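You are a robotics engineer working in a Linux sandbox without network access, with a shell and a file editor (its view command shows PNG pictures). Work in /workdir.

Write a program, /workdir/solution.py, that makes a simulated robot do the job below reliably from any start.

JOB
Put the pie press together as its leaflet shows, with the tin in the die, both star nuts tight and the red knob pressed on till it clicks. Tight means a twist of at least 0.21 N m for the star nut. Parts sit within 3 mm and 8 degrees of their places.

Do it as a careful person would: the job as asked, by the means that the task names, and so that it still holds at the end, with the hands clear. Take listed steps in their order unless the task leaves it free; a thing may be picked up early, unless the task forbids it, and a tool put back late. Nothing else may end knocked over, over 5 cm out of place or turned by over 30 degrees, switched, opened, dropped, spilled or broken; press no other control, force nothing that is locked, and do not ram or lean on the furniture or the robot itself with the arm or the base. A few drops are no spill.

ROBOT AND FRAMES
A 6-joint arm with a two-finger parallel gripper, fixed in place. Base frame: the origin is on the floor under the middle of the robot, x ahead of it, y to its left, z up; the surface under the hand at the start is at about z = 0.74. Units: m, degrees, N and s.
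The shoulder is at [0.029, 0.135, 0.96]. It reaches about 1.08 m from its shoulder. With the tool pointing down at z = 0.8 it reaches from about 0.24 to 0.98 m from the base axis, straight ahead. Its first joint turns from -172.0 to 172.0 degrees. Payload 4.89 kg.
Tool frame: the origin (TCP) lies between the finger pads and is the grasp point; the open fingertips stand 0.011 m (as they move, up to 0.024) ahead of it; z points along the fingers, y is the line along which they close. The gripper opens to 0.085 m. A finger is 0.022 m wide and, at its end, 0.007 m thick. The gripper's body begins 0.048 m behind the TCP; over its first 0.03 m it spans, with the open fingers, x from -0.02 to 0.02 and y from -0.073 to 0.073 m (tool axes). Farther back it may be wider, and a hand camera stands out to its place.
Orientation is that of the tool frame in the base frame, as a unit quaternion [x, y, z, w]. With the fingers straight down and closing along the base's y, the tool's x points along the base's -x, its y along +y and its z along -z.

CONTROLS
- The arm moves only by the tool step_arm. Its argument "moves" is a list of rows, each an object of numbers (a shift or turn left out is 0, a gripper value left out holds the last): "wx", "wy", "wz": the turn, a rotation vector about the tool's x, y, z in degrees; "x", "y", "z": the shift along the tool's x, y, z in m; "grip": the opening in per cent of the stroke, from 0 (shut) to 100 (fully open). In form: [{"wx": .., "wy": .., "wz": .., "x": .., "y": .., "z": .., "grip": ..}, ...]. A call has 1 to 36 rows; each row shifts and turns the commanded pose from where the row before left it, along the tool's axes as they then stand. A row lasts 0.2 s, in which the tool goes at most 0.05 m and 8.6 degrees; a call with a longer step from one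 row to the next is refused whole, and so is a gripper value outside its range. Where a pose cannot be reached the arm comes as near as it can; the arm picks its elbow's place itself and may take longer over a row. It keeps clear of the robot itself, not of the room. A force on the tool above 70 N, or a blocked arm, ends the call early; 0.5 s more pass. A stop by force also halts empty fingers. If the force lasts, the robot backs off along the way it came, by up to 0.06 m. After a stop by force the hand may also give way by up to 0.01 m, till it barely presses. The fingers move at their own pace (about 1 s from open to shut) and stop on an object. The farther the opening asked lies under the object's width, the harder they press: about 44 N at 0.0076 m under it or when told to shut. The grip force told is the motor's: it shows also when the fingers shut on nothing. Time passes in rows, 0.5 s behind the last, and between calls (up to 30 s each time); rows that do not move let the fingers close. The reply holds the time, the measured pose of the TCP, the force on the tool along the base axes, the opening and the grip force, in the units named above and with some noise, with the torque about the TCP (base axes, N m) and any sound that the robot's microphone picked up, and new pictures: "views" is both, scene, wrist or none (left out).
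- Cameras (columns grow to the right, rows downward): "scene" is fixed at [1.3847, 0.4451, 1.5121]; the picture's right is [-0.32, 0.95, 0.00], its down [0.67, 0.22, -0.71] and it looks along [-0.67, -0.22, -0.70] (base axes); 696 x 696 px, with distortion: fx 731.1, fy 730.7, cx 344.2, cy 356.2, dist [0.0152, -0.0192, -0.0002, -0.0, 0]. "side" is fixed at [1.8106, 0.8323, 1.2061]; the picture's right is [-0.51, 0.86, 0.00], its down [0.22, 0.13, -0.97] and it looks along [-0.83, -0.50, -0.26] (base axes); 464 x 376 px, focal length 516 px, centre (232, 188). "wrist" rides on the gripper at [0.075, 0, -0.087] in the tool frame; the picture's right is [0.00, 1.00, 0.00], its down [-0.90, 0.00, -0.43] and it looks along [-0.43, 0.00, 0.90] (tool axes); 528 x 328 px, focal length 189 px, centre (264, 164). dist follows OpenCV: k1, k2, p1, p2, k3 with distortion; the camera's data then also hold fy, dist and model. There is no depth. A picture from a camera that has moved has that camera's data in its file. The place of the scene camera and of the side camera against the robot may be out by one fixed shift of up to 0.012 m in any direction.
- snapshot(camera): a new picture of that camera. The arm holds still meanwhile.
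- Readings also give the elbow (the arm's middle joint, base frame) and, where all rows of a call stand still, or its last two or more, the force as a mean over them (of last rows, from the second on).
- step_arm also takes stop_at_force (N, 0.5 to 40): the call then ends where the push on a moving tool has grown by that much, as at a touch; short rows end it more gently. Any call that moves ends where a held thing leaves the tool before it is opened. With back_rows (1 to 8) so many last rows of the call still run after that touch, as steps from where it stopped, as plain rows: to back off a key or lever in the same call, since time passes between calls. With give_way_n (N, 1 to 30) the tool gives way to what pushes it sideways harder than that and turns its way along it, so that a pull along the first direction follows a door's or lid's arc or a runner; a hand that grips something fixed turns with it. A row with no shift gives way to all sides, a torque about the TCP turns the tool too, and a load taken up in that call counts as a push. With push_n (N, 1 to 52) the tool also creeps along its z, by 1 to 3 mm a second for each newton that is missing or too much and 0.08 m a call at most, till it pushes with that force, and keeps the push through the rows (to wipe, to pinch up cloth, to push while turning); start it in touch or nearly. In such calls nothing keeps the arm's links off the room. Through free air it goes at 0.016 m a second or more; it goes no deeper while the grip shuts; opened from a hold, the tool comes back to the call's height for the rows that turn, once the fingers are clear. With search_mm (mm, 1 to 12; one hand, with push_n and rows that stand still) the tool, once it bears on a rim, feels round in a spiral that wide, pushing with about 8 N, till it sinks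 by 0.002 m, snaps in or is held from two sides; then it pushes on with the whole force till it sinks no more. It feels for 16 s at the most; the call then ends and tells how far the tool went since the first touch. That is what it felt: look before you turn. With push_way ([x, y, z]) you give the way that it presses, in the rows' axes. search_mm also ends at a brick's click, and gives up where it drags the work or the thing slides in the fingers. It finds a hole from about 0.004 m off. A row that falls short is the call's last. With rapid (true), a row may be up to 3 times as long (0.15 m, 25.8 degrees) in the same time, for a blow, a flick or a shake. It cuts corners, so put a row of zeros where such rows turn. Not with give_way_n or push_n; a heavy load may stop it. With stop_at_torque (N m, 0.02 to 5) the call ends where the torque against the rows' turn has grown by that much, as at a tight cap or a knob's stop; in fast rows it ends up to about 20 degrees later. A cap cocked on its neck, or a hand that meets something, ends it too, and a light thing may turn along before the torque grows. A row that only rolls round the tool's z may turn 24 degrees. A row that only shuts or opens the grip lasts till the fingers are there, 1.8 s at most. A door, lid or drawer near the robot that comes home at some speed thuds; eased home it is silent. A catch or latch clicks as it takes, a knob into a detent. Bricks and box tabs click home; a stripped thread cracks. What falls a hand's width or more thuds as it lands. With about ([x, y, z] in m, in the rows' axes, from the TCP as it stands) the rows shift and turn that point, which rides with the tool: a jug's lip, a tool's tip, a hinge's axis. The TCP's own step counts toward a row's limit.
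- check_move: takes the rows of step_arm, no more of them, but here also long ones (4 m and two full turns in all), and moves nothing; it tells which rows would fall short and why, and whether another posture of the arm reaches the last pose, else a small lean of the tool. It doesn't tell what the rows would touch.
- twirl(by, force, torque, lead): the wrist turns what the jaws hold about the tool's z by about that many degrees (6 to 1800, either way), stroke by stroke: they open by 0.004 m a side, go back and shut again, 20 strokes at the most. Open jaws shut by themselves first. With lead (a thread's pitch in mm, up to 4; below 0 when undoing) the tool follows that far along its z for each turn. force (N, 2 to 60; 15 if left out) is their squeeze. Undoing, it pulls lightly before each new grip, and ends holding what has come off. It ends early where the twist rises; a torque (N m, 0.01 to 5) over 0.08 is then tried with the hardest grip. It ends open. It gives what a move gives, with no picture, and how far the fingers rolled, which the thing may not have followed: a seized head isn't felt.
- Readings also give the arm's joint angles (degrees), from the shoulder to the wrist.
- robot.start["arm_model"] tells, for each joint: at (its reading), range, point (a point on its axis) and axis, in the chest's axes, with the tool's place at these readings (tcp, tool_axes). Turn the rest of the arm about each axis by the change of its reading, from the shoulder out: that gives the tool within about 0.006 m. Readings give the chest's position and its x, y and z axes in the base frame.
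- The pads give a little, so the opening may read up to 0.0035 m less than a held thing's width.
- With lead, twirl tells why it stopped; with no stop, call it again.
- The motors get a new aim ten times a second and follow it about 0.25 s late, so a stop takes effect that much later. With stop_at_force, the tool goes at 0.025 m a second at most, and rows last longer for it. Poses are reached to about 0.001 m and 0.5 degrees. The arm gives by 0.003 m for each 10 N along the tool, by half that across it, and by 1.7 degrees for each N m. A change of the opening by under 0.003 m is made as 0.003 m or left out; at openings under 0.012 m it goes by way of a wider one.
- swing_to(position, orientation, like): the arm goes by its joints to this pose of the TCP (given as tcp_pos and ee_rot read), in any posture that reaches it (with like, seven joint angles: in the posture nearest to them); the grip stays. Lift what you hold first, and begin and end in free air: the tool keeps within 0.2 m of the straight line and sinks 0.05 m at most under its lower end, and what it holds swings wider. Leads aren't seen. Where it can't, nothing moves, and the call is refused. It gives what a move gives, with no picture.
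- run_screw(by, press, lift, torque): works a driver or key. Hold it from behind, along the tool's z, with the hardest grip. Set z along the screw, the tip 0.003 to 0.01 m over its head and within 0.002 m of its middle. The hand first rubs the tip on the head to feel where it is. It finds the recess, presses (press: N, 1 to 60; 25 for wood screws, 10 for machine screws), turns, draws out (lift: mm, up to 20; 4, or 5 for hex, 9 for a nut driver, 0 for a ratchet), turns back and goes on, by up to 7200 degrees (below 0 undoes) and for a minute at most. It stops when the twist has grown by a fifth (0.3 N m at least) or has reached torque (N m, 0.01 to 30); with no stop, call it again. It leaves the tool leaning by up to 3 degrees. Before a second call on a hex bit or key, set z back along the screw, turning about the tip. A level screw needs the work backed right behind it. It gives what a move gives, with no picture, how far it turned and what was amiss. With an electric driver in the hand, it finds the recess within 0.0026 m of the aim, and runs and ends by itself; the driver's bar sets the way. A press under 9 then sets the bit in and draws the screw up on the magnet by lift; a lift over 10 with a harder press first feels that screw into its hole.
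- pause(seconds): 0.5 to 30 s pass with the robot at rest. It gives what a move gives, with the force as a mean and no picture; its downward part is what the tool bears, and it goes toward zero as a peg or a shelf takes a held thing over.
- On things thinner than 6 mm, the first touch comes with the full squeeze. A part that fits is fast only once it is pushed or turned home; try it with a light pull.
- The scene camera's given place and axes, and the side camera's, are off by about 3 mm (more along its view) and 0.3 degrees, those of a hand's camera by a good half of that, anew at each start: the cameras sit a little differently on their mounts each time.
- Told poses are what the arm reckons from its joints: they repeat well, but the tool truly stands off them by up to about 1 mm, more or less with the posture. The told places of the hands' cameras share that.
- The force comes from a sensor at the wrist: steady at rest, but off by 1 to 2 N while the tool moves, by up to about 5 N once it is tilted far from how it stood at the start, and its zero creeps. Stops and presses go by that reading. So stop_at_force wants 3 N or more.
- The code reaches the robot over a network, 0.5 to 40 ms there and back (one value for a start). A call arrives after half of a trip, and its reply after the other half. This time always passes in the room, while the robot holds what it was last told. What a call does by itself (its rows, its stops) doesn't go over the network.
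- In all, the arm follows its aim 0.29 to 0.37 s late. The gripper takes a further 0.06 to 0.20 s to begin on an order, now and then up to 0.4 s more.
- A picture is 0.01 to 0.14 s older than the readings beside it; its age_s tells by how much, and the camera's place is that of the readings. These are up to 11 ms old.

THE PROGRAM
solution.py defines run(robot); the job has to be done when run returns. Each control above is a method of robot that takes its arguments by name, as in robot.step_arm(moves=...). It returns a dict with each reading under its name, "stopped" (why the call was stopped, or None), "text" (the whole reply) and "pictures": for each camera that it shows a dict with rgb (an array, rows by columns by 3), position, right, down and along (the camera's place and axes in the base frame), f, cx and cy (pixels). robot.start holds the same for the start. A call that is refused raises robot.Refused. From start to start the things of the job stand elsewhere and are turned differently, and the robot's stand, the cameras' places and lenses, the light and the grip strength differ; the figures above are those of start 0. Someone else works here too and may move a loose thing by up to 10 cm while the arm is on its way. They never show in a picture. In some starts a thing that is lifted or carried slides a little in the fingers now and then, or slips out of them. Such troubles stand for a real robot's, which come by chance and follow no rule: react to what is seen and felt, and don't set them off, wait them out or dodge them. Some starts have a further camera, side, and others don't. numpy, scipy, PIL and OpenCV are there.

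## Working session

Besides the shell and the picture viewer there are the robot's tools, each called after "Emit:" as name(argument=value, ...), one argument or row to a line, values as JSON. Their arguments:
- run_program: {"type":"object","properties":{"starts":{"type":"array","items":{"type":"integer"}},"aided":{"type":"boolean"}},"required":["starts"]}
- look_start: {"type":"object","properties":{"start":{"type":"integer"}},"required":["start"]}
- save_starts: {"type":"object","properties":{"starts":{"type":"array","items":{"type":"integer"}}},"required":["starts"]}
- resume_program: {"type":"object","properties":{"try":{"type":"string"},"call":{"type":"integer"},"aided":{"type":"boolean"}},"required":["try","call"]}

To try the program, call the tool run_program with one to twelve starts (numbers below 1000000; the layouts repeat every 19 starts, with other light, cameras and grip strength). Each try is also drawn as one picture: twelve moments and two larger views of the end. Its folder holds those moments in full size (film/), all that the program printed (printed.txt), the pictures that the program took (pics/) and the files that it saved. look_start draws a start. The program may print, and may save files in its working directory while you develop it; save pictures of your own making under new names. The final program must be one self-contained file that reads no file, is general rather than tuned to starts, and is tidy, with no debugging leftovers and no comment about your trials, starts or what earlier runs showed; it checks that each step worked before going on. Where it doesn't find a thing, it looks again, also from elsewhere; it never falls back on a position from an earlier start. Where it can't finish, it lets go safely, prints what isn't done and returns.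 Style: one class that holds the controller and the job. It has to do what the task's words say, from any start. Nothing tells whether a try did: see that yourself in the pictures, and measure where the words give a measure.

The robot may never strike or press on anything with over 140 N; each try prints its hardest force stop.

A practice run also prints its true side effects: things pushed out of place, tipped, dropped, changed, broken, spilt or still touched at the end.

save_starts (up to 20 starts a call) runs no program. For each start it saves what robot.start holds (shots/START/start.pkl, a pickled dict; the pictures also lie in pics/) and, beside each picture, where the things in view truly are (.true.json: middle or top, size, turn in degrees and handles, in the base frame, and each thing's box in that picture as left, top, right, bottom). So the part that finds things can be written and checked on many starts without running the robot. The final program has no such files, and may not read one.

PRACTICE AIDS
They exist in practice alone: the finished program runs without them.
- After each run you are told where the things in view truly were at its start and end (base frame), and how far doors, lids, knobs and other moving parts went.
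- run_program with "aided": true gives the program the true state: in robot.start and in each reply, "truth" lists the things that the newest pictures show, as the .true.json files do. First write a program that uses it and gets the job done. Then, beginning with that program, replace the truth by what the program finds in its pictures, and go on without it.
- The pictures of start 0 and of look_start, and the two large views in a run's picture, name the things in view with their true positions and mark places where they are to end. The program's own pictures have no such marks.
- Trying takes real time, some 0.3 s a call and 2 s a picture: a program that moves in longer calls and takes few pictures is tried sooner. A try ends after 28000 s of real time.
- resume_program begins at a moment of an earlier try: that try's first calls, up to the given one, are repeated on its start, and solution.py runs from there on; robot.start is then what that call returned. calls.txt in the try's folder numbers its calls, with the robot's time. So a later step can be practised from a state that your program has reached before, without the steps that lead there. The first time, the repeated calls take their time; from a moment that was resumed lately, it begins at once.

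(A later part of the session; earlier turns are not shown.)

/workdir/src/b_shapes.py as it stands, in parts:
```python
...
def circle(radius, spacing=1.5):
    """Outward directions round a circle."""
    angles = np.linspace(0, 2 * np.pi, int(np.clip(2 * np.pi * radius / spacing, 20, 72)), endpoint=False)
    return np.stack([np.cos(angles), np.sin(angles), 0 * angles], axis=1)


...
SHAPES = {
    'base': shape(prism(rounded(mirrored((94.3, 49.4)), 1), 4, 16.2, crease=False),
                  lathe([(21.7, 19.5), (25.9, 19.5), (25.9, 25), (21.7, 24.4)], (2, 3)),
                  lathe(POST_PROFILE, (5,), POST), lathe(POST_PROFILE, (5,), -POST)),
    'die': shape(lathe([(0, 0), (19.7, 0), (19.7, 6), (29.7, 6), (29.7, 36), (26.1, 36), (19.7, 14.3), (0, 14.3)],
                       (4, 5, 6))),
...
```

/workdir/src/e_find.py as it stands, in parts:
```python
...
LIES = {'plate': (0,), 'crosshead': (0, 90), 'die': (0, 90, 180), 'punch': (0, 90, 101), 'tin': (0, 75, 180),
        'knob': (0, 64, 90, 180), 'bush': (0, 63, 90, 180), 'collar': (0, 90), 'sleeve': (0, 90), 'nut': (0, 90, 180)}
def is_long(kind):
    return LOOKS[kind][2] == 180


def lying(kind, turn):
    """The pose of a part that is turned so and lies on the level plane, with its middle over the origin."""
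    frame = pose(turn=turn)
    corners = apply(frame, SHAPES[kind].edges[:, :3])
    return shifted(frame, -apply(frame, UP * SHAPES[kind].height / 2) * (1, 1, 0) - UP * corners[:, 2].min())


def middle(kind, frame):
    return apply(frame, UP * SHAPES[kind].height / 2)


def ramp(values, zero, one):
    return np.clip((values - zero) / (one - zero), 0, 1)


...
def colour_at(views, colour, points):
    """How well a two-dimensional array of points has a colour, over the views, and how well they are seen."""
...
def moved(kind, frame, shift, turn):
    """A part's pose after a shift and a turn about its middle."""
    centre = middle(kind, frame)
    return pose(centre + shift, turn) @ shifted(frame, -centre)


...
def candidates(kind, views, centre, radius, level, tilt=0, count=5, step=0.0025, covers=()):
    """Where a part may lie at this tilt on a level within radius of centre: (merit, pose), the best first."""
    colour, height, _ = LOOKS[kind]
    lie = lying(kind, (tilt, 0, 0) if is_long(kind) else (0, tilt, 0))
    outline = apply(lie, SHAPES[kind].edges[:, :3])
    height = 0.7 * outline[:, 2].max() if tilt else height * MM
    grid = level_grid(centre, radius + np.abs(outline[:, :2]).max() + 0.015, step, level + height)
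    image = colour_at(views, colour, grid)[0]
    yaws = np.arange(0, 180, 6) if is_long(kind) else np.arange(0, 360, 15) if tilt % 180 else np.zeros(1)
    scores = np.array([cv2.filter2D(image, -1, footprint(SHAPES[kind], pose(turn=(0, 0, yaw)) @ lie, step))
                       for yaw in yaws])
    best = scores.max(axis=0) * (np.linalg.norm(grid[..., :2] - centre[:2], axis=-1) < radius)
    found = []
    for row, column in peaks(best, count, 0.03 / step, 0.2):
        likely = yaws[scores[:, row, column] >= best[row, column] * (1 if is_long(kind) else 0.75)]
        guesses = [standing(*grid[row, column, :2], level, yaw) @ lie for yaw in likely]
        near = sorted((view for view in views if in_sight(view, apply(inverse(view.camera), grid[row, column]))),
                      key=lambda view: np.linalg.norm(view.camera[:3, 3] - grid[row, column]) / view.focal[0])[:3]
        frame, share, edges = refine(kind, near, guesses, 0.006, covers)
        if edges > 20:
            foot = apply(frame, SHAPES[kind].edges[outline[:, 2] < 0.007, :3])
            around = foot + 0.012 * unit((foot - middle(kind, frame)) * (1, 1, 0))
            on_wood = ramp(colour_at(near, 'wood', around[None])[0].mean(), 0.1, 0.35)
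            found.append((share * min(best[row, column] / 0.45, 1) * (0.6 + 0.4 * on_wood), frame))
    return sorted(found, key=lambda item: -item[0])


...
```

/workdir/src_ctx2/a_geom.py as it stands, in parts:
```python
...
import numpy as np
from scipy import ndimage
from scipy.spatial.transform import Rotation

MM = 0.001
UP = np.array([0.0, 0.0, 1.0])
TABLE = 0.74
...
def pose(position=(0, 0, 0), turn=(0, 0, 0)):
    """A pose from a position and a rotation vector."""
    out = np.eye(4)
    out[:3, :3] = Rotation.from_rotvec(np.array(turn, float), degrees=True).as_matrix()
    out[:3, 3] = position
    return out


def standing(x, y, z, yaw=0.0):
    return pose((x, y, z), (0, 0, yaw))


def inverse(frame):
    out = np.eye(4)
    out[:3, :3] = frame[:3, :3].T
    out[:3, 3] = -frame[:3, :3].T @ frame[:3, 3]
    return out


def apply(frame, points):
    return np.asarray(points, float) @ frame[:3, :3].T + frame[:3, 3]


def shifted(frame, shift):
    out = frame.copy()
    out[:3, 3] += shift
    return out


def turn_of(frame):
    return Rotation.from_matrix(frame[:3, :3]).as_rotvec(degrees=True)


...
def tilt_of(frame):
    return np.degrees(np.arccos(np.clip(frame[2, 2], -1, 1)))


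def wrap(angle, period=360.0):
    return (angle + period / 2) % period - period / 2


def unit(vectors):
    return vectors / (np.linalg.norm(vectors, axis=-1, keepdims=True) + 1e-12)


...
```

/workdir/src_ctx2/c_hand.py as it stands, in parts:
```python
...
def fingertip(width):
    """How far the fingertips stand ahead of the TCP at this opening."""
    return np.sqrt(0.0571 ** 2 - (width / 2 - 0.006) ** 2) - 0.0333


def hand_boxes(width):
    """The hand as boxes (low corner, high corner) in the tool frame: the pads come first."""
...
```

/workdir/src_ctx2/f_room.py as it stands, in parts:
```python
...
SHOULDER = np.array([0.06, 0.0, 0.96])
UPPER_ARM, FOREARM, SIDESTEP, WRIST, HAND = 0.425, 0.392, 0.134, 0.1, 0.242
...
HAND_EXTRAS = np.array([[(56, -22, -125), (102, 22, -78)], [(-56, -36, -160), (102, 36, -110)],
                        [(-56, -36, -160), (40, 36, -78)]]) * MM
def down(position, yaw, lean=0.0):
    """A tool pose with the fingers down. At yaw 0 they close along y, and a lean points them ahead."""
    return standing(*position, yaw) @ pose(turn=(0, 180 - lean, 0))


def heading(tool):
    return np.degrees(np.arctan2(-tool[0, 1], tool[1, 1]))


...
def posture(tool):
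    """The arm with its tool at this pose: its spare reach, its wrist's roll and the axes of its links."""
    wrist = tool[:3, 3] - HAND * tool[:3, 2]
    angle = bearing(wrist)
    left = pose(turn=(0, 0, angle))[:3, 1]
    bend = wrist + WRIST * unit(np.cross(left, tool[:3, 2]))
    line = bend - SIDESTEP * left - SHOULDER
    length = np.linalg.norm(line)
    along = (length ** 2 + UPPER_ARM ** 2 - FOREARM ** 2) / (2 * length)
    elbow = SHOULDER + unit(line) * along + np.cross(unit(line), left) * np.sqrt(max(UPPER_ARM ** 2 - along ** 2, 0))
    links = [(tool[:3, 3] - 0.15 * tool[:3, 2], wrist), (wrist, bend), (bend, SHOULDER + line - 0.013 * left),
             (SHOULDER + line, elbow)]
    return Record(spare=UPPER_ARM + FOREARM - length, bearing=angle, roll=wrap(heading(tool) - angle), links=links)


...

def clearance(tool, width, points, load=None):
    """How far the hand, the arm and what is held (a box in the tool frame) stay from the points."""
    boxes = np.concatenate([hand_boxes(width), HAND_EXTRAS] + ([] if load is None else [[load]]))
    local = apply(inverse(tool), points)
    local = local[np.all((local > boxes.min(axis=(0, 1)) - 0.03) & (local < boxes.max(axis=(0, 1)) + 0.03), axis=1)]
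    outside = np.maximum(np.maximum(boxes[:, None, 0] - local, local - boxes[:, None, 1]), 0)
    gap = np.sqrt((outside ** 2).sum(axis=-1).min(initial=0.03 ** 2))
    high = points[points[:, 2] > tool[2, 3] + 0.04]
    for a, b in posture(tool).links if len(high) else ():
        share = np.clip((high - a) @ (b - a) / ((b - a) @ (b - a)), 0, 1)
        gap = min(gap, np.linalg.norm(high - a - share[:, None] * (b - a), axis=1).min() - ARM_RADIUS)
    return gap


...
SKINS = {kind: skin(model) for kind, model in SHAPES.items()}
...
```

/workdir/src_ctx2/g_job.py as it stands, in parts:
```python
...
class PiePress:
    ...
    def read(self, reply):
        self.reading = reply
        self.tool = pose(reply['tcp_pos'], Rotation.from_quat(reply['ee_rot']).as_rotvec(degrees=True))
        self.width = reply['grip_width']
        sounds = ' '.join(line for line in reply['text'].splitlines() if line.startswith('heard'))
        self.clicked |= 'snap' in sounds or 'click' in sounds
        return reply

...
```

```bash
cd /workdir && grep -h -B3 -A1 "left the tool" runs/01[23]_start*/log.txt | cut -c1-220; sed -n 1,200p runs/015_start4/log.txt | grep -A4 GIVE | cut -c1-330
```

```text
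 = True
 insert <0.0 0.0 19.0 y0.0 t0.0>
  travel <653.2 115.1 824.5 h44.9 l0.2>
   #27 t61 st12 <696.0 39.4 839.2 h6.7 l0.5> F(-0.1 -0.4 1.0) M(0.06 -0.01 0.01) w54.1 g0 stopped in row 6: the held thing left the tool; the commanded pose is now the measured one
 = False
--
  #134 t271 st1 <495.2 312.7 765.4 h2.3 l0.3> F(-0.6 0.0 1.7) M(0.06 -0.20 -0.02) w32.0 g27 
  V51 #135 <495.2 312.7 765.4 h2.3 l0.2> 
  refine crosshead -> (<494.3 312.5 740.1 y2.4 t0.0> 0.7421 182)
  #136 t274 st7 <494.8 312.5 826.2 h2.3 l0.3> F(0.8 0.3 0.5) M(-0.07 0.11 -0.03) w25.6 g0 stopped in row 7: the held thing left the tool; the commanded pose is now the measured one
 = False
--
 = True
 insert <0.0 0.0 33.7 y0.0 t0.0>
  travel <725.9 175.1 851.8 h0.2 l9.9>
   #45 t94 st18 <961.2 120.9 951.0 h0.0 l9.9> F(-0.3 0.5 -0.4) M(-0.09 -0.07 -0.02) w44.5 g0 heard: thud | stopped in row 6: the held thing left the tool; the commanded pose is now the measured one
 = False
--
 = True
 insert <0.0 0.0 110.2 y0.0 t0.0>
  travel <700.1 156.0 956.0 h-1.9 l0.1>
   #153 t315 st14 <567.3 56.9 935.4 h-59.9 l0.4> F(-0.7 0.4 -0.5) M(-0.06 -0.09 -0.02) w23.5 g0 stopped in row 5: the held thing left the tool; the commanded pose is now the measured one
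 = False
--
 = True
 insert <0.0 0.0 110.2 y0.0 t0.0>
  travel <477.4 -617.1 956.1 h-101.2 l0.1>
   #156 t356 st13 <402.7 -587.7 956.5 h-91.5 l0.3> F(0.0 0.3 0.0) M(-0.04 0.00 0.01) w22.1 g0 heard: thud | stopped in row 10: the held thing left the tool; the commanded pose is now the measured one
 = False
--
 = True
 insert <0.0 0.0 54.8 y0.0 t0.0>
  travel <713.3 184.3 920.9 h2.2 l0.2>
   #59 t120 st11 <712.8 184.7 922.2 h2.4 l0.4> F(-0.8 -1.0 0.2) M(0.15 -0.10 -0.01) w51.5 g0 stopped in row 11: the held thing left the tool; the commanded pose is now the measured one
 = False
GIVE (1.8, 0, 0)
#97 t253 st2 <607.1 156.5 909.8 h8.6 l0.3> F(-0.3 0.2 -1.6) M(-0.04 -0.01 -0.01) w58.0 g26 
#98 t254 st4 <605.8 156.9 895.3 h9.1 l0.3> F(-0.9 0.3 -1.4) M(-0.05 -0.10 0.02) w58.0 g26 
#99 t261 st31,way_n=2 <607.0 156.8 849.8 h8.8 l0.5> F(-0.4 0.4 -0.6) M(-0.08 -0.03 0.03) w58.0 g25 
after [([0.607, 0.157, 0.81], -171.0, 0), ([0.607, 0.157, 0.833], -171.0, 2)]
--
GIVE (0, 1.8, 0)
#102 t266 st1 <606.2 157.0 909.7 h8.8 l0.5> F(-0.6 0.3 -1.2) M(-0.07 -0.06 0.00) w58.0 g25 
#103 t268 st4 <606.5 158.0 895.0 h8.8 l0.5> F(-0.7 0.3 -1.0) M(-0.06 -0.09 0.02) w58.0 g25 
#104 t274 st31,way_n=2 <607.5 157.0 848.9 h8.9 l0.5> F(-0.7 0.4 -1.0) M(-0.10 -0.05 0.02) w58.0 g25 
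after [([0.607, 0.157, 0.81], -171.0, 0), ([0.607, 0.157, 0.833], -171.0, 1)]
--
GIVE (0, 0, 1.4)
#107 t280 st1 <606.4 157.5 909.3 h8.9 l0.2> F(-0.5 0.4 -1.0) M(-0.07 -0.04 0.00) w58.0 g25 
#108 t281 st4 <607.0 156.9 895.6 h7.9 l0.0> F(-0.4 0.4 -0.9) M(-0.07 -0.05 0.01) w58.0 g26 
#109 t288 st31,way_n=2 <607.2 156.7 849.3 h8.3 l0.0> F(-0.6 0.4 -0.4) M(-0.07 -0.08 0.02) w58.0 g25 
after [([0.607, 0.157, 0.81], -171.0, 0), ([0.607, 0.157, 0.833], -171.0, 1)]
```

```bash
cd /workdir && cat > t20.py <<'E'
import re,glob,numpy as np,collections
S=collections.defaultdict(list);H=collections.defaultdict(list)
for f in sorted(glob.glob('runs/01[23]_start*/log.txt')):
    L=open(f).read().split('\n'); kind=None
    for i,l in enumerate(L):
        m=re.match(r'fit_part (\w+)',l)
        if m: kind=m.group(1)
        if re.match(r'\s+V\d+ .*> <',l) and 'fit  ->' in L[i+1] and 'fit  ->' in L[i+2] and 'travel' in L[i-2]:
            a,b=[[float(x) for x in re.findall(r'-?\d+\.?\d*(?:e-?\d+)?',L[i+k])] for k in (1,2)]
            S[kind].append((f[14:-8],(b[0]-a[0])*1e3,(b[2]-a[2])*1e3,b[3]-a[3],a[4],b[4]))
        m=re.match(r'height_off (\w+)',l)
        if m:
            j=i+2; sh=[]
            while 'fit' in L[j] and '->' in L[j]: sh.append([float(x) for x in re.findall(r'-?\d+\.?\d*(?:e-?\d+)?',L[j])]); j+=1
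            b=max(sh,key=lambda s:s[4]); H[m.group(1)].append((b[0]*1e3,b[4]))
for k,v in S.items():
    A=np.array([x[1:] for x in v]); print(k,len(v),'sd',A[:,:3].std(0).round(2),'minshare',A[:,3:].min(0).round(2),[(x[0],*np.round(x[1:],1)) for x in v if abs(x[1])>.8 or abs(x[2])>.8 or abs(x[3])>2.5])
for k,v in H.items():
    A=np.array(v); print(k,'h',A[:,0].min().round(1),np.median(A[:,0]).round(1),A[:,0].max().round(1),'share',np.sort(A[:,1])[:3].round(2))
E
python3 t20.py | sed 's/np.float64//g'; awk '/^tighten_nuts/,/^fit_part collar/' runs/013_start7/log.txt | grep -v "fit  ->" | tail -n 48 | cut -c1-170
```

```text
die 13 sd [0.16 0.22 0.23] minshare [0.73 0.7 ] []
tin 13 sd [0.29 1.26 0.99] minshare [0.58 0.54] [('0', (-0.8), (1.7), (-0.5), (0.6), (0.6)), ('10', (-0.6), (0.9), (0.0), (0.6), (0.7)), ('18', (-0.9), (3.7), (-2.1), (0.6), (0.7)), ('7', (-0.6), (-2.0), (2.6), (0.6), (0.5))]
plate 12 sd [0.62 0.57 1.25] minshare [0.58 0.57] [('3', (-0.5), (0.9), (0.5), (0.7), (0.6)), ('10', (1.2), (-0.3), (-2.0), (0.6), (0.6)), ('12', (-0.3), (1.1), (1.6), (0.7), (0.7)), ('6', (1.6), (-1.3), (-2.9), (0.6), (0.6))]
punch 13 sd [1.02 0.65 0.75] minshare [0.69 0.46] [('2', (-1.1), (-0.6), (1.4), (0.8), (0.7)), ('13', (2.2), (2.0), (1.8), (0.8), (0.5)), ('13', (-1.0), (-0.4), (1.0), (0.8), (0.7)), ('16', (-1.3), (0.2), (1.0), (0.8), (0.6)), ('5', (-1.0), (-0.6), (1.0), (0.8), (0.7)), ('7', (-2.6), (0.8), (2.3), (0.7), (0.6))]
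sleeve 24 sd [0.65 0.54 0.61] minshare [0.69 0.63] [('12', (0.8), (-0.6), (-0.8), (0.7), (0.8)), ('13', (1.6), (-1.3), (-1.5), (0.8), (0.7)), ('16', (1.0), (-0.8), (-1.0), (0.8), (0.8)), ('18', (-1.1), (0.7), (0.8), (0.9), (0.7)), ('4', (-1.4), (1.1), (1.1), (0.8), (0.7))]
crosshead 12 sd [0.26 0.86 0.96] minshare [0.54 0.62] [('10', (-0.1), (-2.3), (0.7), (0.6), (0.6)), ('6', (0.1), (1.8), (1.5), (0.6), (0.7))]
bush 11 sd [0.54 0.85 1.67] minshare [0.65 0.66] [('3', (-0.3), (1.9), (-3.1), (0.7), (0.7)), ('18', (0.7), (1.1), (-3.4), (0.7), (0.8)), ('6', (-1.3), (2.0), (-0.5), (0.8), (0.7)), ('7', (-1.0), (1.7), (-0.8), (0.7), (0.7))]
nut 22 sd [0.55 0.61 1.21] minshare [0.58 0.57] [('0', (-0.8), (0.8), (0.1), (0.7), (0.7)), ('0', (-1.0), (1.0), (0.3), (0.7), (0.7)), ('3', (-1.0), (0.4), (1.6), (0.7), (0.7)), ('10', (-1.7), (1.8), (1.6), (0.7), (0.8)), ('10', (-0.8), (0.6), (0.1), (0.6), (0.6)), ('16', (-1.5), (0.7), (2.2), (0.6), (0.8)), ('6', (-1.3), (1.0), (1.2), (0.7), (0.7)), ('7', (-1.4), (1.8), (-0.3), (0.6), (0.6)), ('7', (-0.2), (1.6), (-2.4), (0.6), (0.6))]
collar 11 sd [0.67 0.72 1.38] minshare [0.65 0.61] [('12', (1.4), (0.8), (-4.1), (0.7), (0.7)), ('6', (1.3), (-1.8), (-2.1), (0.7), (0.6)), ('7', (-0.6), (0.9), (0.2), (0.7), (0.6))]
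knob 11 sd [0.19 0.41 0.79] minshare [0.73 0.75] [('0', (-0.7), (1.2), (-1.6), (0.8), (0.8)), ('3', (-0.7), (0.9), (-0.7), (0.9), (0.8)), ('12', (-0.5), (1.1), (-1.9), (0.8), (0.8)), ('18', (-0.4), (0.9), (-1.4), (0.8), (0.9)), ('7', (-0.9), (1.3), (-1.5), (0.8), (0.7))]
die h -0.5 0.0 0.6 share [0.76 0.79 0.8 ]
tin h -4.1 -2.6 2.4 share [0.49 0.58 0.6 ]
plate h -1.5 -0.7 -0.1 share [0.47 0.65 0.76]
punch h -2.3 -0.7 -0.0 share [0.66 0.69 0.7 ]
sleeve h -2.6 -0.1 0.8 share [0.66 0.67 0.7 ]
crosshead h -2.0 -1.2 -0.7 share [0.55 0.56 0.57]
bush h -1.2 -0.6 0.3 share [0.59 0.65 0.69]
nut h -0.8 -0.1 0.7 share [0.64 0.67 0.68]
collar h -1.8 -0.2 0.9 share [0.59 0.65 0.66]
knob h -1.2 0.2 1.3 share [0.6  0.72 0.75]
   #272 t621 st1 <406.4 -604.6 916.4 h90.8 l0.2> F(0.0 -0.5 0.1) M(0.07 0.01 0.00) w43.7 g0 
   #273 t623 st7,force=5 <406.2 -604.5 891.4 h90.8 l0.2> F(0.7 -0.3 0.0) M(0.05 0.11 0.00) w43.7 g0 
  #274 t624 st1 <406.2 -604.6 891.6 h90.8 l0.2> F(0.3 -0.5 0.1) M(0.09 0.06 0.00) w43.7 g0 
  #275 t626 st1 <405.8 -604.7 891.8 h90.9 l0.3> F(0.4 -0.5 1.8) M(0.08 0.43 0.04) w31.7 g48 
  #276 t634 st36,orque=0.32 <405.4 -603.6 891.4 h-49.4 l0.2> F(-3.3 2.1 1.2) M(0.00 0.08 0.03) w31.7 g47 
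  #277 t642 st36,orque=0.33 <406.3 -603.9 890.5 h170.6 l0.5> F(0.6 0.8 -0.4) M(-0.26 0.10 0.06) w31.7 g48 
  #278 t646 st11,orque=0.3 <406.2 -604.4 890.3 h126.8 l0.2> F(0.8 -0.3 -0.4) M(0.03 0.17 0.08) w31.7 g48 
  #279 t648 st1 <406.1 -604.4 890.7 h126.8 l0.2> F(0.7 -0.2 -0.6) M(0.04 0.09 0.01) w40.3 g0 
  #280 t652 st15 <406.3 -604.3 890.6 h90.7 l0.2> F(0.8 -0.6 -0.7) M(0.09 0.13 0.00) w40.3 g0 
  #281 t653 st1 <405.8 -604.3 890.8 h90.7 l0.3> F(-0.6 -0.4 -0.2) M(0.08 0.19 0.00) w32.0 g41 
  #282 t661 st36,orque=0.36 <405.5 -604.2 891.0 h28.4 l0.2> F(0.1 -0.1 -0.2) M(0.03 0.10 -0.12) w32.0 g41 stopped in row 17: the torque grew by the amount asked; the comm
  #283 t662 st1 <405.5 -604.2 891.0 h28.8 l0.2> F(0.6 0.0 -0.0) M(0.01 0.13 0.00) w40.8 g0 
  #284 t664 st5 <405.8 -604.1 930.9 h28.8 l0.2> F(1.2 0.4 -0.6) M(-0.06 0.17 -0.01) w40.8 g0 
 = (386.4 True)
 height_off nut
  V78 #285 <405.8 -604.1 930.7 h28.7 l0.3> 
 = 0.001145
 screw nut 1000 4 0.36 0.009
  take_nut nut
   travel <547.8 -630.1 931.4 h100.1 l0.0> 0.0435
    #286 t668 st11 <547.4 -629.0 932.7 h100.6 l0.1> F(0.7 -0.4 0.2) M(0.06 0.12 0.01) w43.7 g0 
   #287 t669 st1 <547.4 -629.1 916.9 h100.5 l0.1> F(1.1 -0.1 -0.3) M(0.02 0.16 -0.01) w43.7 g0 
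   #288 t671 st7,force=5 <547.6 -629.7 892.0 h100.5 l0.1> F(0.6 -0.2 0.3) M(0.04 0.08 -0.01) w43.7 g0 
  #289 t672 st1 <547.5 -629.7 892.0 h100.5 l0.1> F(0.3 -0.4 0.2) M(0.07 0.05 -0.01) w43.7 g0 
  #290 t674 st1 <547.5 -629.4 891.8 h100.0 l0.3> F(0.2 -0.3 0.5) M(0.07 0.17 0.02) w30.7 g48 
  #291 t684 st36,orque=0.34 <547.6 -629.6 891.4 h-22.3 l0.2> F(1.3 -1.0 -0.5) M(0.04 0.19 -0.16) w30.7 g48 stopped in row 33: the torque grew by the amount asked; the com
  #292 t685 st1 <547.6 -629.6 891.4 h-21.5 l0.2> F(1.1 -0.1 -0.5) M(0.00 0.14 -0.01) w40.8 g0 
  #293 t687 st5 <547.8 -629.8 931.1 h-21.5 l0.1> F(0.8 0.4 -1.3) M(-0.05 0.11 -0.01) w40.8 g0 
 = (122.1 True)
 height_off nut
  V79 #294 <547.8 -629.9 931.3 h-21.7 l0.3> 
 = 4.466e-05
 screw nut 1000 4 0.36 0.009
  take_nut nut
   travel <405.7 -604.2 930.1 h90.7 l0.0> 0.0435
    #295 t692 st17 <405.8 -604.7 930.8 h91.0 l0.2> F(1.3 0.0 0.6) M(0.00 0.18 0.00) w43.9 g0 
   #296 t693 st1 <405.9 -604.6 915.1 h90.8 l0.3> F(0.5 0.0 -0.4) M(-0.01 0.06 0.01) w43.9 g0 
   #297 t695 st7,force=5 <406.2 -604.7 889.7 h90.8 l0.3> F(0.4 -0.1 0.0) M(0.02 0.07 0.00) w43.9 g0 
  #298 t696 st1 <406.2 -604.7 889.9 h90.8 l0.2> F(0.9 -0.1 0.3) M(0.02 0.14 0.00) w43.9 g0 
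  #299 t698 st1 <405.9 -604.7 890.0 h90.9 l0.3> F(0.3 -0.3 0.3) M(0.16 0.04 0.10) w32.0 g48 
  #300 t699 st36,orque=0.26 <405.9 -604.7 890.0 h89.4 l0.3> F(0.5 -0.4 -0.3) M(0.05 0.03 -0.34) w32.0 g48 stopped in row 2: the torque grew by the amount asked; the comma
  #301 t700 st1 <405.9 -604.7 890.0 h90.8 l0.3> F(0.7 0.2 -0.3) M(-0.05 0.12 0.00) w40.8 g0 
  #302 t702 st5 <405.6 -604.5 930.2 h90.8 l0.3> F(0.5 -0.5 -1.6) M(0.09 0.08 -0.01) w40.8 g0 
 = (1.539 True)
 height_off nut
  V80 #303 <405.6 -604.4 930.1 h90.7 l0.3> 
 = -1.503e-05
fit_part collar 0
```

```bash
cd /workdir && grep -E "^fit_part|search|FORCE" runs/013_start7/log.txt | cut -c1-215 | head -60; ls runs/013_start7
```

```text
fit_part die 0
  #30 t69 st11,force=5 <480.7 -615.4 801.1 h-146.1 l9.7> F(-0.4 -0.1 0.5) M(0.02 0.02 -0.02) w59.5 g37 stopped in row 9: FORCE, as far along as the tool got
  #32 t78 st4,force=5 <479.1 -614.4 798.0 h-144.9 l9.3> F(0.4 -1.3 1.6) M(0.07 0.08 -0.01) w59.5 g37 stopped in row 4: FORCE, as far along as the tool got
fit_part tin 0
  #48 t109 st17,force=5 <477.0 -616.5 817.0 h-71.0 l0.2> F(0.8 -0.2 1.6) M(-0.01 0.14 0.02) w50.4 g29 stopped in row 17: FORCE, as far along as the tool got
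fit_part plate 0
  #64 t142 st36,force=5 <478.3 -617.3 878.2 h169.1 l0.6> F(0.5 0.0 -1.1) M(0.00 0.08 0.01) w58.0 g38 stopped in row 20: FORCE, as far along as the tool got
  #66 t168 st4,force=5 <474.7 -616.9 814.9 h171.7 l0.9> F(0.0 -1.2 1.1) M(0.21 0.04 -0.27) w58.5 g39 stopped in row 4: FORCE, as far along as the tool got
fit_part punch 0
  #82 t200 st25,force=5 <477.4 -616.8 873.3 h-71.4 l0.3> F(0.4 -0.2 0.5) M(0.03 0.08 0.01) w11.7 g39 stopped in row 25: FORCE, as far along as the tool got
fit_part sleeve 72
  #106 t246 st36,force=5 <405.3 -589.0 904.5 h-86.2 l35.3> F(-0.2 -1.9 -2.9) M(-0.48 -0.10 0.02) w23.7 g38 stopped in row 17: FORCE, as far along as the tool got
fit_part sleeve -72
  #125 t295 st22,force=5 <547.3 -630.3 848.8 h-56.1 l0.1> F(0.0 0.0 1.8) M(0.02 0.06 0.01) w22.9 g29 stopped in row 22: FORCE, as far along as the tool got
fit_part crosshead 0
  #141 t329 st36,force=5 <477.7 -617.3 883.1 h-11.0 l0.3> F(0.1 -0.3 -1.2) M(0.03 0.03 0.06) w32.0 g38 stopped in row 34: FORCE, as far along as the tool got
  #143 t333 st4,force=5 <477.9 -617.3 871.2 h-9.9 l0.5> F(0.4 -0.6 -0.3) M(0.11 0.06 0.00) w32.0 g38 stopped in row 4: FORCE, as far along as the tool got
fit_part bush 0
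  #170 t391 st36,force=5 <478.2 -612.5 888.0 h-101.1 l10.2> F(0.4 -0.5 0.8) M(-0.01 -0.01 0.00) w29.9 g47 stopped in row 36: FORCE, as far along as the tool got
fit_part nut 72
  #186 t418 st14,force=5 <407.2 -602.8 908.8 h-72.0 l0.1> F(0.5 -0.5 1.0) M(0.04 0.07 0.01) w30.7 g29 stopped in row 7: FORCE, as far along as the tool got
  #188 t424 st4,force=5 <405.9 -603.8 898.0 h-72.0 l0.6> F(0.5 -0.8 0.9) M(0.04 0.05 0.01) w30.7 g29 stopped in row 4: FORCE, as far along as the tool got
fit_part nut -72
  #204 t454 st14,force=5 <547.6 -630.4 902.2 h-57.5 l0.7> F(0.6 0.5 1.0) M(0.03 0.05 0.02) w32.0 g38 stopped in row 11: FORCE, as far along as the tool got
  #206 t461 st4,force=5 <548.0 -630.2 898.1 h-57.5 l1.0> F(1.3 0.2 0.8) M(-0.04 0.15 0.01) w32.0 g38 stopped in row 4: FORCE, as far along as the tool got
fit_part collar 0
  #315 t732 st24,force=5 <477.4 -617.6 896.7 h-101.4 l0.2> F(0.4 0.1 0.5) M(0.02 0.05 0.02) w26.0 g42 stopped in row 24: FORCE, as far along as the tool got
fit_part knob 0
  #331 t762 st14,force=5 <478.2 -618.8 925.3 h-71.3 l0.1> F(0.5 0.2 0.5) M(0.04 0.09 0.00) w39.5 g29 stopped in row 14: FORCE, as far along as the tool got
 #339 t774 st14,force=5 <478.3 -618.3 947.3 h-71.3 l0.1> F(0.5 -0.3 1.0) M(0.06 0.06 0.01) w0.0 g37 stopped in row 11: FORCE, as far along as the tool got
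calls.txt
film
film.png
log.txt
pics
printed.txt
solution.py
views.pkl
```

```bash
cd /workdir && ls runs/011_start1; tail -n 45 runs/011_start1/log.txt | cut -c1-170; for r in runs/01[23]_start*; do echo $r $(awk '/^tighten_nuts/,/^fit_part collar/' $r/log.txt | grep -E "^ = \(" | tr -d '\n' | sed 's/False/F/g;s/True/T/g;s/ = //g') M $(awk '/^tighten_nuts/,/^fit_part collar/' $r/log.txt | grep "torque grew" | sed -E 's/.*M\([^ ]+ [^ ]+ ([^ ]+)\).*/\1/' | tr '\n' ' '); done
```

```text
calls.txt
film
film.png
log.txt
pics
printed.txt
solution.py
views.pkl
#1 t383 st13,force=5 <738.5 187.8 909.4 h3.6 l0.2> F(0.3 0.0 1.0) M(0.01 0.02 0.01) w32.0 g34 stopped in row 7: FORCE, as far along as the tool got
#2 t387 st5,ush_n=8,ch_mm=3 <740.5 188.5 898.8 h3.6 l0.5> F(0.5 0.1 6.3) M(-0.07 -0.03 0.03) w32.0 g34 the tool went since the first touch: [0.0022, 0.0006, -0.0106] | st
#3 t389 st7,orque=0.1 <740.3 188.3 898.2 h-156.3 l0.4> F(-4.4 0.1 0.8) M(-0.29 -0.14 0.04) w32.0 g35 
#4 t390 st1 <740.3 188.3 898.3 h-156.3 l0.4> F(-1.0 0.0 0.5) M(-0.02 -0.04 0.01) w40.8 g0 
#5 t394 st14 <741.1 188.6 898.0 h165.6 l0.5> F(0.1 0.1 0.1) M(-0.02 0.01 0.00) w40.8 g0 
#6 t395 st1 <741.1 188.4 898.1 h165.8 l0.4> F(0.1 -0.5 0.3) M(-0.02 0.05 0.00) w31.6 g18 
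#7 t400 st14,orque=0.1 <740.8 188.5 897.1 h-156.5 l0.6> F(0.4 0.4 1.1) M(-0.02 -0.05 0.03) w31.6 g17 
V0 #8 <740.8 188.5 897.1 h-156.4 l0.6> 
[('pie press base', [0.669, 0.185, 0.81], [0.74, 0.88], -177.0, 0), ('star nut', [0.74, 0.189, 0.876], [0.868, 0.884], -58.0, 0)]
#9 t402 st1 <740.8 188.5 897.1 h-156.5 l0.6> F(0.0 0.2 0.5) M(0.00 -0.04 0.00) w40.8 g0 
#10 t406 st14 <741.1 188.7 897.0 h165.5 l0.4> F(0.5 0.3 0.1) M(-0.05 0.07 0.00) w40.8 g0 
#11 t407 st1 <741.0 188.2 897.1 h165.5 l0.3> F(0.4 -0.3 0.0) M(-0.06 0.07 0.01) w31.2 g17 
#12 t411 st14,orque=0.1 <740.8 188.8 895.7 h-156.7 l0.6> F(0.1 0.3 2.7) M(-0.03 -0.05 0.03) w31.2 g18 
#13 t412 st1 <740.6 188.7 895.4 h-156.6 l0.6> F(-0.3 0.2 0.7) M(-0.02 -0.07 -0.01) w40.4 g0 
#14 t415 st14 <740.5 188.8 895.2 h165.8 l0.5> F(-0.1 -0.8 0.4) M(0.11 -0.03 0.00) w40.4 g0 
#15 t416 st1 <740.4 188.5 895.2 h165.8 l0.4> F(-0.3 -0.8 0.4) M(0.05 -0.07 0.00) w31.6 g17 
#16 t420 st14,orque=0.1 <740.5 188.4 893.8 h-156.5 l0.6> F(0.5 0.6 0.6) M(-0.06 0.00 0.04) w31.6 g17 
#17 t422 st1 <740.4 188.4 893.8 h-156.5 l0.6> F(0.2 0.4 0.7) M(-0.06 0.02 0.00) w40.0 g0 
#18 t425 st14 <740.5 188.7 893.1 h165.6 l0.4> F(0.3 0.0 0.5) M(0.01 0.03 -0.01) w40.0 g0 
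#19 t426 st1 <740.4 188.5 893.2 h165.6 l0.4> F(0.3 -0.2 0.6) M(-0.03 0.02 -0.01) w32.0 g18 
#20 t431 st14,orque=0.1 <740.4 188.5 892.4 h-156.3 l0.6> F(-0.3 0.6 0.4) M(-0.13 -0.11 0.03) w32.0 g18 
#21 t432 st1 <740.4 188.5 892.4 h-156.3 l0.6> F(-0.2 0.4 0.3) M(-0.09 -0.03 0.00) w40.0 g0 
#22 t436 st14 <740.6 188.7 892.2 h165.8 l0.6> F(0.0 0.1 0.8) M(-0.02 -0.03 0.00) w40.0 g0 
#23 t437 st1 <740.6 188.4 892.3 h165.8 l0.5> F(-0.1 -0.1 1.0) M(-0.08 -0.03 -0.01) w31.6 g17 
#24 t442 st14,orque=0.1 <740.4 188.5 891.4 h-156.5 l0.7> F(-0.5 0.2 0.4) M(0.01 -0.07 0.03) w31.2 g18 
V1 #25 <740.4 188.5 891.4 h-156.4 l0.7> 
[('pie press base', [0.669, 0.185, 0.81], [0.74, 0.88], -177.0, 0), ('star nut', [0.74, 0.189, 0.871], [0.863, 0.879], 95.0, 0)]
#26 t508 twby=720,force=15,orque=0.3,lead=1.25 <740.3 188.8 890.0 h-138.5 l0.4> F(0.0 0.4 -0.1) M(-0.08 -0.01 -0.01) w46.8 g0 fingers rolled: 512.0 | strokes: 6 | stopped
V2 #27 <740.3 188.8 890.0 h-138.6 l0.4> 
[('pie press base', [0.669, 0.185, 0.81], [0.74, 0.88], -177.0, 0), ('star nut', [0.74, 0.189, 0.869], [0.861, 0.877], -143.0, 0)]
#28 t537 twby=720,force=15,orque=0.45,lead=1.25 <740.3 188.5 890.1 h-80.9 l0.2> F(-0.4 -0.2 0.4) M(0.04 -0.08 -0.01) w47.6 g0 fingers rolled: 137.0 | strokes: 3 | stopped
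V3 #29 <740.3 188.5 890.1 h-80.9 l0.2> 
[('pie press base', [0.669, 0.185, 0.81], [0.74, 0.88], -177.0, 0), ('star nut', [0.74, 0.189, 0.869], [0.861, 0.877], 160.0, 0)]
#30 t554 twby=720,force=15,orque=0.7,lead=1.25 <740.6 188.9 890.3 h-132.7 l0.2> F(-0.2 -0.2 0.2) M(0.04 -0.06 0.01) w47.6 g0 fingers rolled: 33.0 | strokes: 2 | stopped: 
V4 #31 <740.6 188.9 890.3 h-132.7 l0.2> 
[('pie press base', [0.669, 0.185, 0.81], [0.74, 0.88], -177.0, 0), ('star nut', [0.74, 0.189, 0.869], [0.861, 0.877], 159.0, 0)]
#32 t621 twby=720,force=15,orque=1,lead=1.25 <740.4 188.4 890.7 h-19.9 l0.5> F(0.8 0.4 -0.1) M(-0.06 0.10 -0.01) w46.8 g0 fingers rolled: 396.0 | strokes: 6 | stopped: it
V5 #33 <740.4 188.4 890.7 h-19.9 l0.5> 
[('pie press base', [0.669, 0.185, 0.81], [0.74, 0.88], -177.0, 0), ('star nut', [0.74, 0.189, 0.869], [0.861, 0.877], 158.0, 0)]
END real 677 s
runs/012_start0 (1930 F)(1930 F)(364.4 T)(116.4 T)(1.541 T) M -0.11 -0.08 -0.28
runs/012_start2 (1930 F)(1930 F)(376.2 T)(127.4 T)(0.8185 T) M -0.20 -0.22 -0.30
runs/012_start3 (1930 F)(1930 F)(386.3 T)(113.3 T)(1.455 T) M -0.20 -0.18 -0.25
runs/013_start10 (1930 F)(1930 F)(354.4 T)(148.6 T)(2.022 T) M -0.06 -0.03 -0.39
runs/013_start12 (1930 F)(1930 F)(365.8 T)(110.6 T)(2.207 T) M -0.10 -0.18 -0.49
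runs/013_start13 (1930 F)(1930 F)(363.6 T)(116.6 T)(0.7379 T) M -0.08 -0.21 -0.31
runs/013_start16 (1930 F)(1930 F)(367.9 T)(117 T)(1.664 T) M -0.04 -0.22 -0.50
runs/013_start18 (1930 F)(1930 F)(364.2 T)(122.3 T)(8.068 T) M -0.04 -0.27 -0.43
runs/013_start4 (1930 F)(1930 F)(374.2 T)(90.91 T)(0.7843 T) M -0.05 -0.14 -0.16
runs/013_start5 M
runs/013_start6 (1930 F)(1930 F)(355 T)(110.1 T)(0.771 T) M -0.06 -0.08 -0.31
runs/013_start7 (1930 F)(1930 F)(386.4 T)(122.1 T)(1.539 T) M -0.12 -0.16 -0.34
runs/013_start8 M
```

```bash
cd /workdir
python3 - <<'E'
import re
p='/workdir/src/a_geom.py'; s=open(p).read()
s=s.replace("from scipy import ndimage\n","from scipy import ndimage, spatial\n")
open(p,'w').write(s)

p='/workdir/src/e_find.py'; s=open(p).read()
s=s.replace('''def ramp(values, zero, one):''','''def settled(kind, frame, level):
    """The pose, made exact where the part is nearly at a tilt in which it rests, or nearly on the level."""
    miss = min((tilt_of(frame) - tilt for tilt in LIES[kind]), key=abs)
    if abs(miss) < (2 if is_long(kind) else 6):
        frame = moved(kind, frame, 0, unit(np.cross(frame[:3, 2], UP)) * miss)
    gap = apply(frame, SHAPES[kind].edges[:, :3])[:, 2].min() - level
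    return shifted(frame, -UP * gap) if gap < 0.003 else frame


def ramp(values, zero, one):''')
# put moved() next to middle()
m=re.search(r'def moved\(.*?\n\n\n',s,re.S); blk=m.group(0); s=s.replace(blk,'')
s=s.replace('def settled(',blk+'def settled(')
s=s.replace("image = colour_at(views, colour, grid)[0]","image = colour_at(views, 'grey' if tilt and colour == 'light' else colour, grid)[0]")
open(p,'w').write(s)

p='/workdir/src/f_room.py'; s=open(p).read()
s=s.replace('''    bend = wrist + WRIST * unit(np.cross(left, tool[:3, 2]))
''','''    back = unit(np.cross(left, tool[:3, 2]))
    bend = wrist + WRIST * back
''')
s=s.replace('''    return Record(spare=UPPER_ARM + FOREARM - length, bearing=angle, roll=wrap(heading(tool) - angle), links=links)
''','''    return Record(spare=UPPER_ARM + FOREARM - length, cramped=np.linalg.norm((wrist - SHOULDER)[:2]) < 0.27,
                  bearing=angle, roll=np.degrees(np.arctan2(back @ tool[:3, 1], back @ tool[:3, 0])), links=links)
''')
s=s.replace('''def clearance(tool, width, points, load=None):
    """How far the hand, the arm and what is held (a box in the tool frame) stay from the points."""
    boxes = np.concatenate([hand_boxes(width), HAND_EXTRAS] + ([] if load is None else [[load]]))
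''','''def bulk(width, load):
    """The whole hand with what it holds, as boxes in the tool frame."""
    return np.concatenate([hand_boxes(width), HAND_EXTRAS] + ([] if load is None else [[load]]))


def lowest(tool, width, load=None):
    return tool[2, 3] + (bulk(width, load) * tool[2, :3]).min(axis=1).sum(axis=1).min()


def clearance(tool, width, points, load=None):
    """How far the hand, the arm and what is held (a box in the tool frame) stay from the points."""
    boxes = bulk(width, load)
''')
s=s.replace('''def heading(tool):
    return np.degrees(np.arctan2(-tool[0, 1], tool[1, 1]))
''','''def heading(tool):
    return np.degrees(np.arctan2(-tool[0, 1], tool[1, 1]))
''')
s+='''
# ---------------------------------------------------------------------------- setting parts upright

# In mm: each part's greatest width, and the heights between which it has it.
GIRTHS = {'die': (59.6, 6, 36), 'tin': (49, 16, 20.4), 'plate': (58, 0, 8), 'punch': (43.2, 20, 36),
          'sleeve': (23.3, 0, 42.7), 'crosshead': (32, 0, 15.6), 'bush': (29.3, 12, 22), 'nut': (31.5, 5, 16),
          'collar': (25.3, 0, 12), 'knob': (39.5, 17, 28)}
LEANS = range(-50, 41, 5)   # beyond these, the camera or the wrist comes too near the table
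CANT = 35                   # a flat part on its edge falls over when it is let go at this slant
PLAY = 0.012                # how much wider than a part the fingers open


def pinches(kind, frame):
    """Where a part can be pinched as it lies: the line of closing, its width there, and points for the pads."""
    axis, height = frame[:3, 2], SHAPES[kind].height
    width, low, high = np.array(GIRTHS[kind]) * MM
    if is_long(kind):
        lines = [frame[:3, 1]] if abs(frame[2, 1]) < 0.6 else []
    else:
        lines = [unit(np.cross(axis, UP))] if abs(axis[2]) < 0.97 else circle(1)[:10] @ frame[:3, :3].T
    ways = [(line, width, apply(frame, np.linspace(UP * low, UP * high, 20))) for line in lines]
    if abs(axis[2]) < 0.6 and height < 0.05:
        ways.append((axis, height, middle(kind, frame) + np.linspace(-UP, UP, 20) * width / 2))
    return ways


def releases(kind, hold, tilt, lean):
    """The ways to let go of a part that was taken at this tilt with this lean: (cost, the hand's attitude)."""
    if is_long(kind) and abs(hold[1, 2]) > 0.7:
        return [(0, down((0, 0, 0), 0) @ pose(turn=(CANT, 0, 0)))] if lean == 0 else []
    ways = []
    for last in LEANS:
        attitude = down((0, 0, 0), 0, last)
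        left = tilt_of(attitude @ hold)
        left = min(left, 180 - left) if kind in ('plate', 'crosshead', 'sleeve', 'collar') else left
        cost = 0.2 * left if left < 16 else 10 if tilt > 120 and abs(left - 90) < 11 else 30 if last == lean else None
        if cost is not None:
            ways.append((cost + (lean ** 2 + last ** 2) / 900, attitude))
    return ways


def turning_holds(kind, frame):
    """Ways to turn a part toward upright, or at least to move it: (cost, hold, width, its lie afterwards)."""
    floor = apply(frame, SHAPES[kind].edges[:, :3])[:, 2].min()
    asides, depths = (np.ravel(values) * MM for values in np.meshgrid(np.arange(-10, 11, 2), np.arange(-8, 15)))
    for line, width, band in pinches(kind, frame):
        shifts = np.column_stack([asides, 0 * asides, depths - fingertip(width)])
        for closing, lean in ((sign * line, lean) for sign in (1, -1) for lean in LEANS):
            tool, downward = pose(band.mean(axis=0)), unit(closing * closing[2] - UP)
            tool[:3, :3] = np.column_stack([np.cross(closing, downward), closing, downward])
            tool = tool @ pose(turn=(0, -lean, 0))
            hold, local = inverse(tool) @ frame, apply(inverse(tool), band) - shifts[:, None]
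            on_pads = (np.abs(local[..., 0]) < 0.0105) & (local[..., 2] < fingertip(width) - 0.0005)
            contact = np.minimum(on_pads.mean(axis=1) * np.linalg.norm(band[-1] - band[0]), 0.016)
            for cost, attitude in releases(kind, hold, tilt_of(frame), lean):
                lie = lying(kind, turn_of(attitude @ hold))
                room = np.min([lowest(end, width + play) + shifts @ end[2, :3] for play in (0, PLAY)
                               for end in (shifted(tool, -UP * floor), lie @ inverse(hold))], axis=0)
                merit = np.where(room > 0.0015, contact - 0.1 * np.abs(asides) + 0.05 * np.minimum(room, 0.004), 0)
                best = merit.argmax()
                if merit[best] > 0.002:
                    yield cost + 8 - 500 * contact[best], pose(-shifts[best]) @ hold, width, lie

'''
open(p,'w').write(s.rstrip('\n')+'\n\n\n')
E
cat > t21.py <<'E'
from dev import *
import time
for k in LIES:
    for tilt in LIES[k]:
        P=standing(.6,.1,TABLE,20)@lying(k,(tilt,0,0) if is_long(k) else (0,tilt,0)); t=time.time()
        H=sorted(turning_holds(k,P),key=lambda h:h[0])
        H=[h for h in H[:60] if clearance(P@inverse(h[1]),h[2]+PLAY,apply(P,SKINS[k]))>.002]
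        if not H: print(k,tilt,'none'); continue
        c,h,w,l=H[0]; T=P@inverse(h); T2=l@inverse(h)
        print(k,tilt,'n',len(H),'cost %.1f w %.1f lean %.0f -> %.0f tilt after %.0f low %.1f %.1f'%(c,w*1e3,-np.degrees(np.arcsin(T[2,0])),-np.degrees(np.arcsin(T2[2,0])),tilt_of(l),(lowest(T,w)-TABLE)*1e3,lowest(T2,w)*1e3),'%.1fs'%(time.time()-t))
for y in (0,50,-120):
  for l in (0,30,-40):
    T=down((.6,.2,.8),bearing(np.array([.6,.2,.8]))+y,l); print(y,l,round(posture(T).roll,1),round(wrap(heading(T)-posture(T).bearing),1))
E
python3 t21.py
```

```text
plate 0 n 60 cost 5.2 w 58.0 lean -0 -> 0 tilt after 0 low 2.0 2.0 0.1s
crosshead 0 n 60 cost 1.4 w 32.0 lean -0 -> 0 tilt after 0 low 1.8 1.8 0.1s
crosshead 90 n 2 cost 0.0 w 15.6 lean -0 -> -0 tilt after 125 low 16.0 8.4 0.0s
die 0 n 60 cost 0.0 w 59.6 lean -0 -> 0 tilt after 0 low 19.0 19.0 0.7s
die 90 n 60 cost 4.6 w 59.6 lean 40 -> -50 tilt after 0 low 20.3 10.6 0.1s
die 180 n 60 cost 13.6 w 59.6 lean -40 -> 40 tilt after 100 low 6.4 23.3 0.3s
punch 0 none
punch 90 n 58 cost 4.6 w 43.2 lean 40 -> -50 tilt after 0 low 9.9 15.7 0.0s
punch 101 n 40 cost 6.8 w 43.2 lean 40 -> -50 tilt after 11 low 11.8 19.1 0.0s
tin 0 n 60 cost 5.8 w 49.0 lean -0 -> 0 tilt after 0 low 15.2 15.2 0.7s
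tin 75 n 60 cost 8.9 w 49.0 lean 40 -> -35 tilt after 0 low 14.0 9.4 0.1s
tin 180 none
knob 0 n 60 cost 2.5 w 39.5 lean -0 -> 0 tilt after 0 low 16.5 16.5 0.8s
knob 64 n 60 cost 5.1 w 39.5 lean 30 -> -35 tilt after 1 low 9.5 11.5 0.1s
knob 90 n 60 cost 7.1 w 39.5 lean 40 -> -50 tilt after 0 low 8.6 10.9 0.1s
knob 180 n 60 cost 16.1 w 39.5 lean -40 -> 40 tilt after 100 low 1.6 9.2 0.4s
bush 0 n 60 cost 3.0 w 29.3 lean -0 -> 0 tilt after 0 low 11.0 11.0 0.8s
bush 63 n 60 cost 5.6 w 29.3 lean 30 -> -30 tilt after 3 low 5.9 7.6 0.1s
bush 90 n 60 cost 7.6 w 29.3 lean 40 -> -50 tilt after 0 low 4.5 6.0 0.1s
bush 180 n 60 cost 18.8 w 29.3 lean -40 -> 40 tilt after 100 low 2.2 2.3 0.4s
collar 0 n 60 cost 3.2 w 25.3 lean -0 -> 0 tilt after 0 low 2.0 2.0 0.8s
collar 90 n 60 cost 8.4 w 25.3 lean 30 -> -50 tilt after 10 low 1.7 2.4 0.1s
sleeve 0 n 60 cost 0.0 w 23.3 lean -0 -> 0 tilt after 0 low 26.3 26.3 0.8s
sleeve 90 n 60 cost 4.6 w 23.3 lean 40 -> -50 tilt after 0 low 2.1 11.0 0.1s
nut 0 n 60 cost 2.5 w 31.5 lean -0 -> 0 tilt after 0 low 4.5 4.5 0.8s
nut 90 n 60 cost 7.1 w 31.5 lean 40 -> -50 tilt after 0 low 1.9 1.9 0.1s
nut 180 n 60 cost 17.8 w 31.5 lean -45 -> 35 tilt after 100 low 1.8 2.1 0.4s
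0 0 -0.0 0.0
0 30 -0.0 0.0
0 -40 -0.0 0.0
50 0 50.0 50.0
50 30 57.6 61.2
50 -40 32.7 39.9
-120 0 -120.0 -120.0
-120 30 -133.5 -129.4
-120 -40 -107.8 -103.8
```

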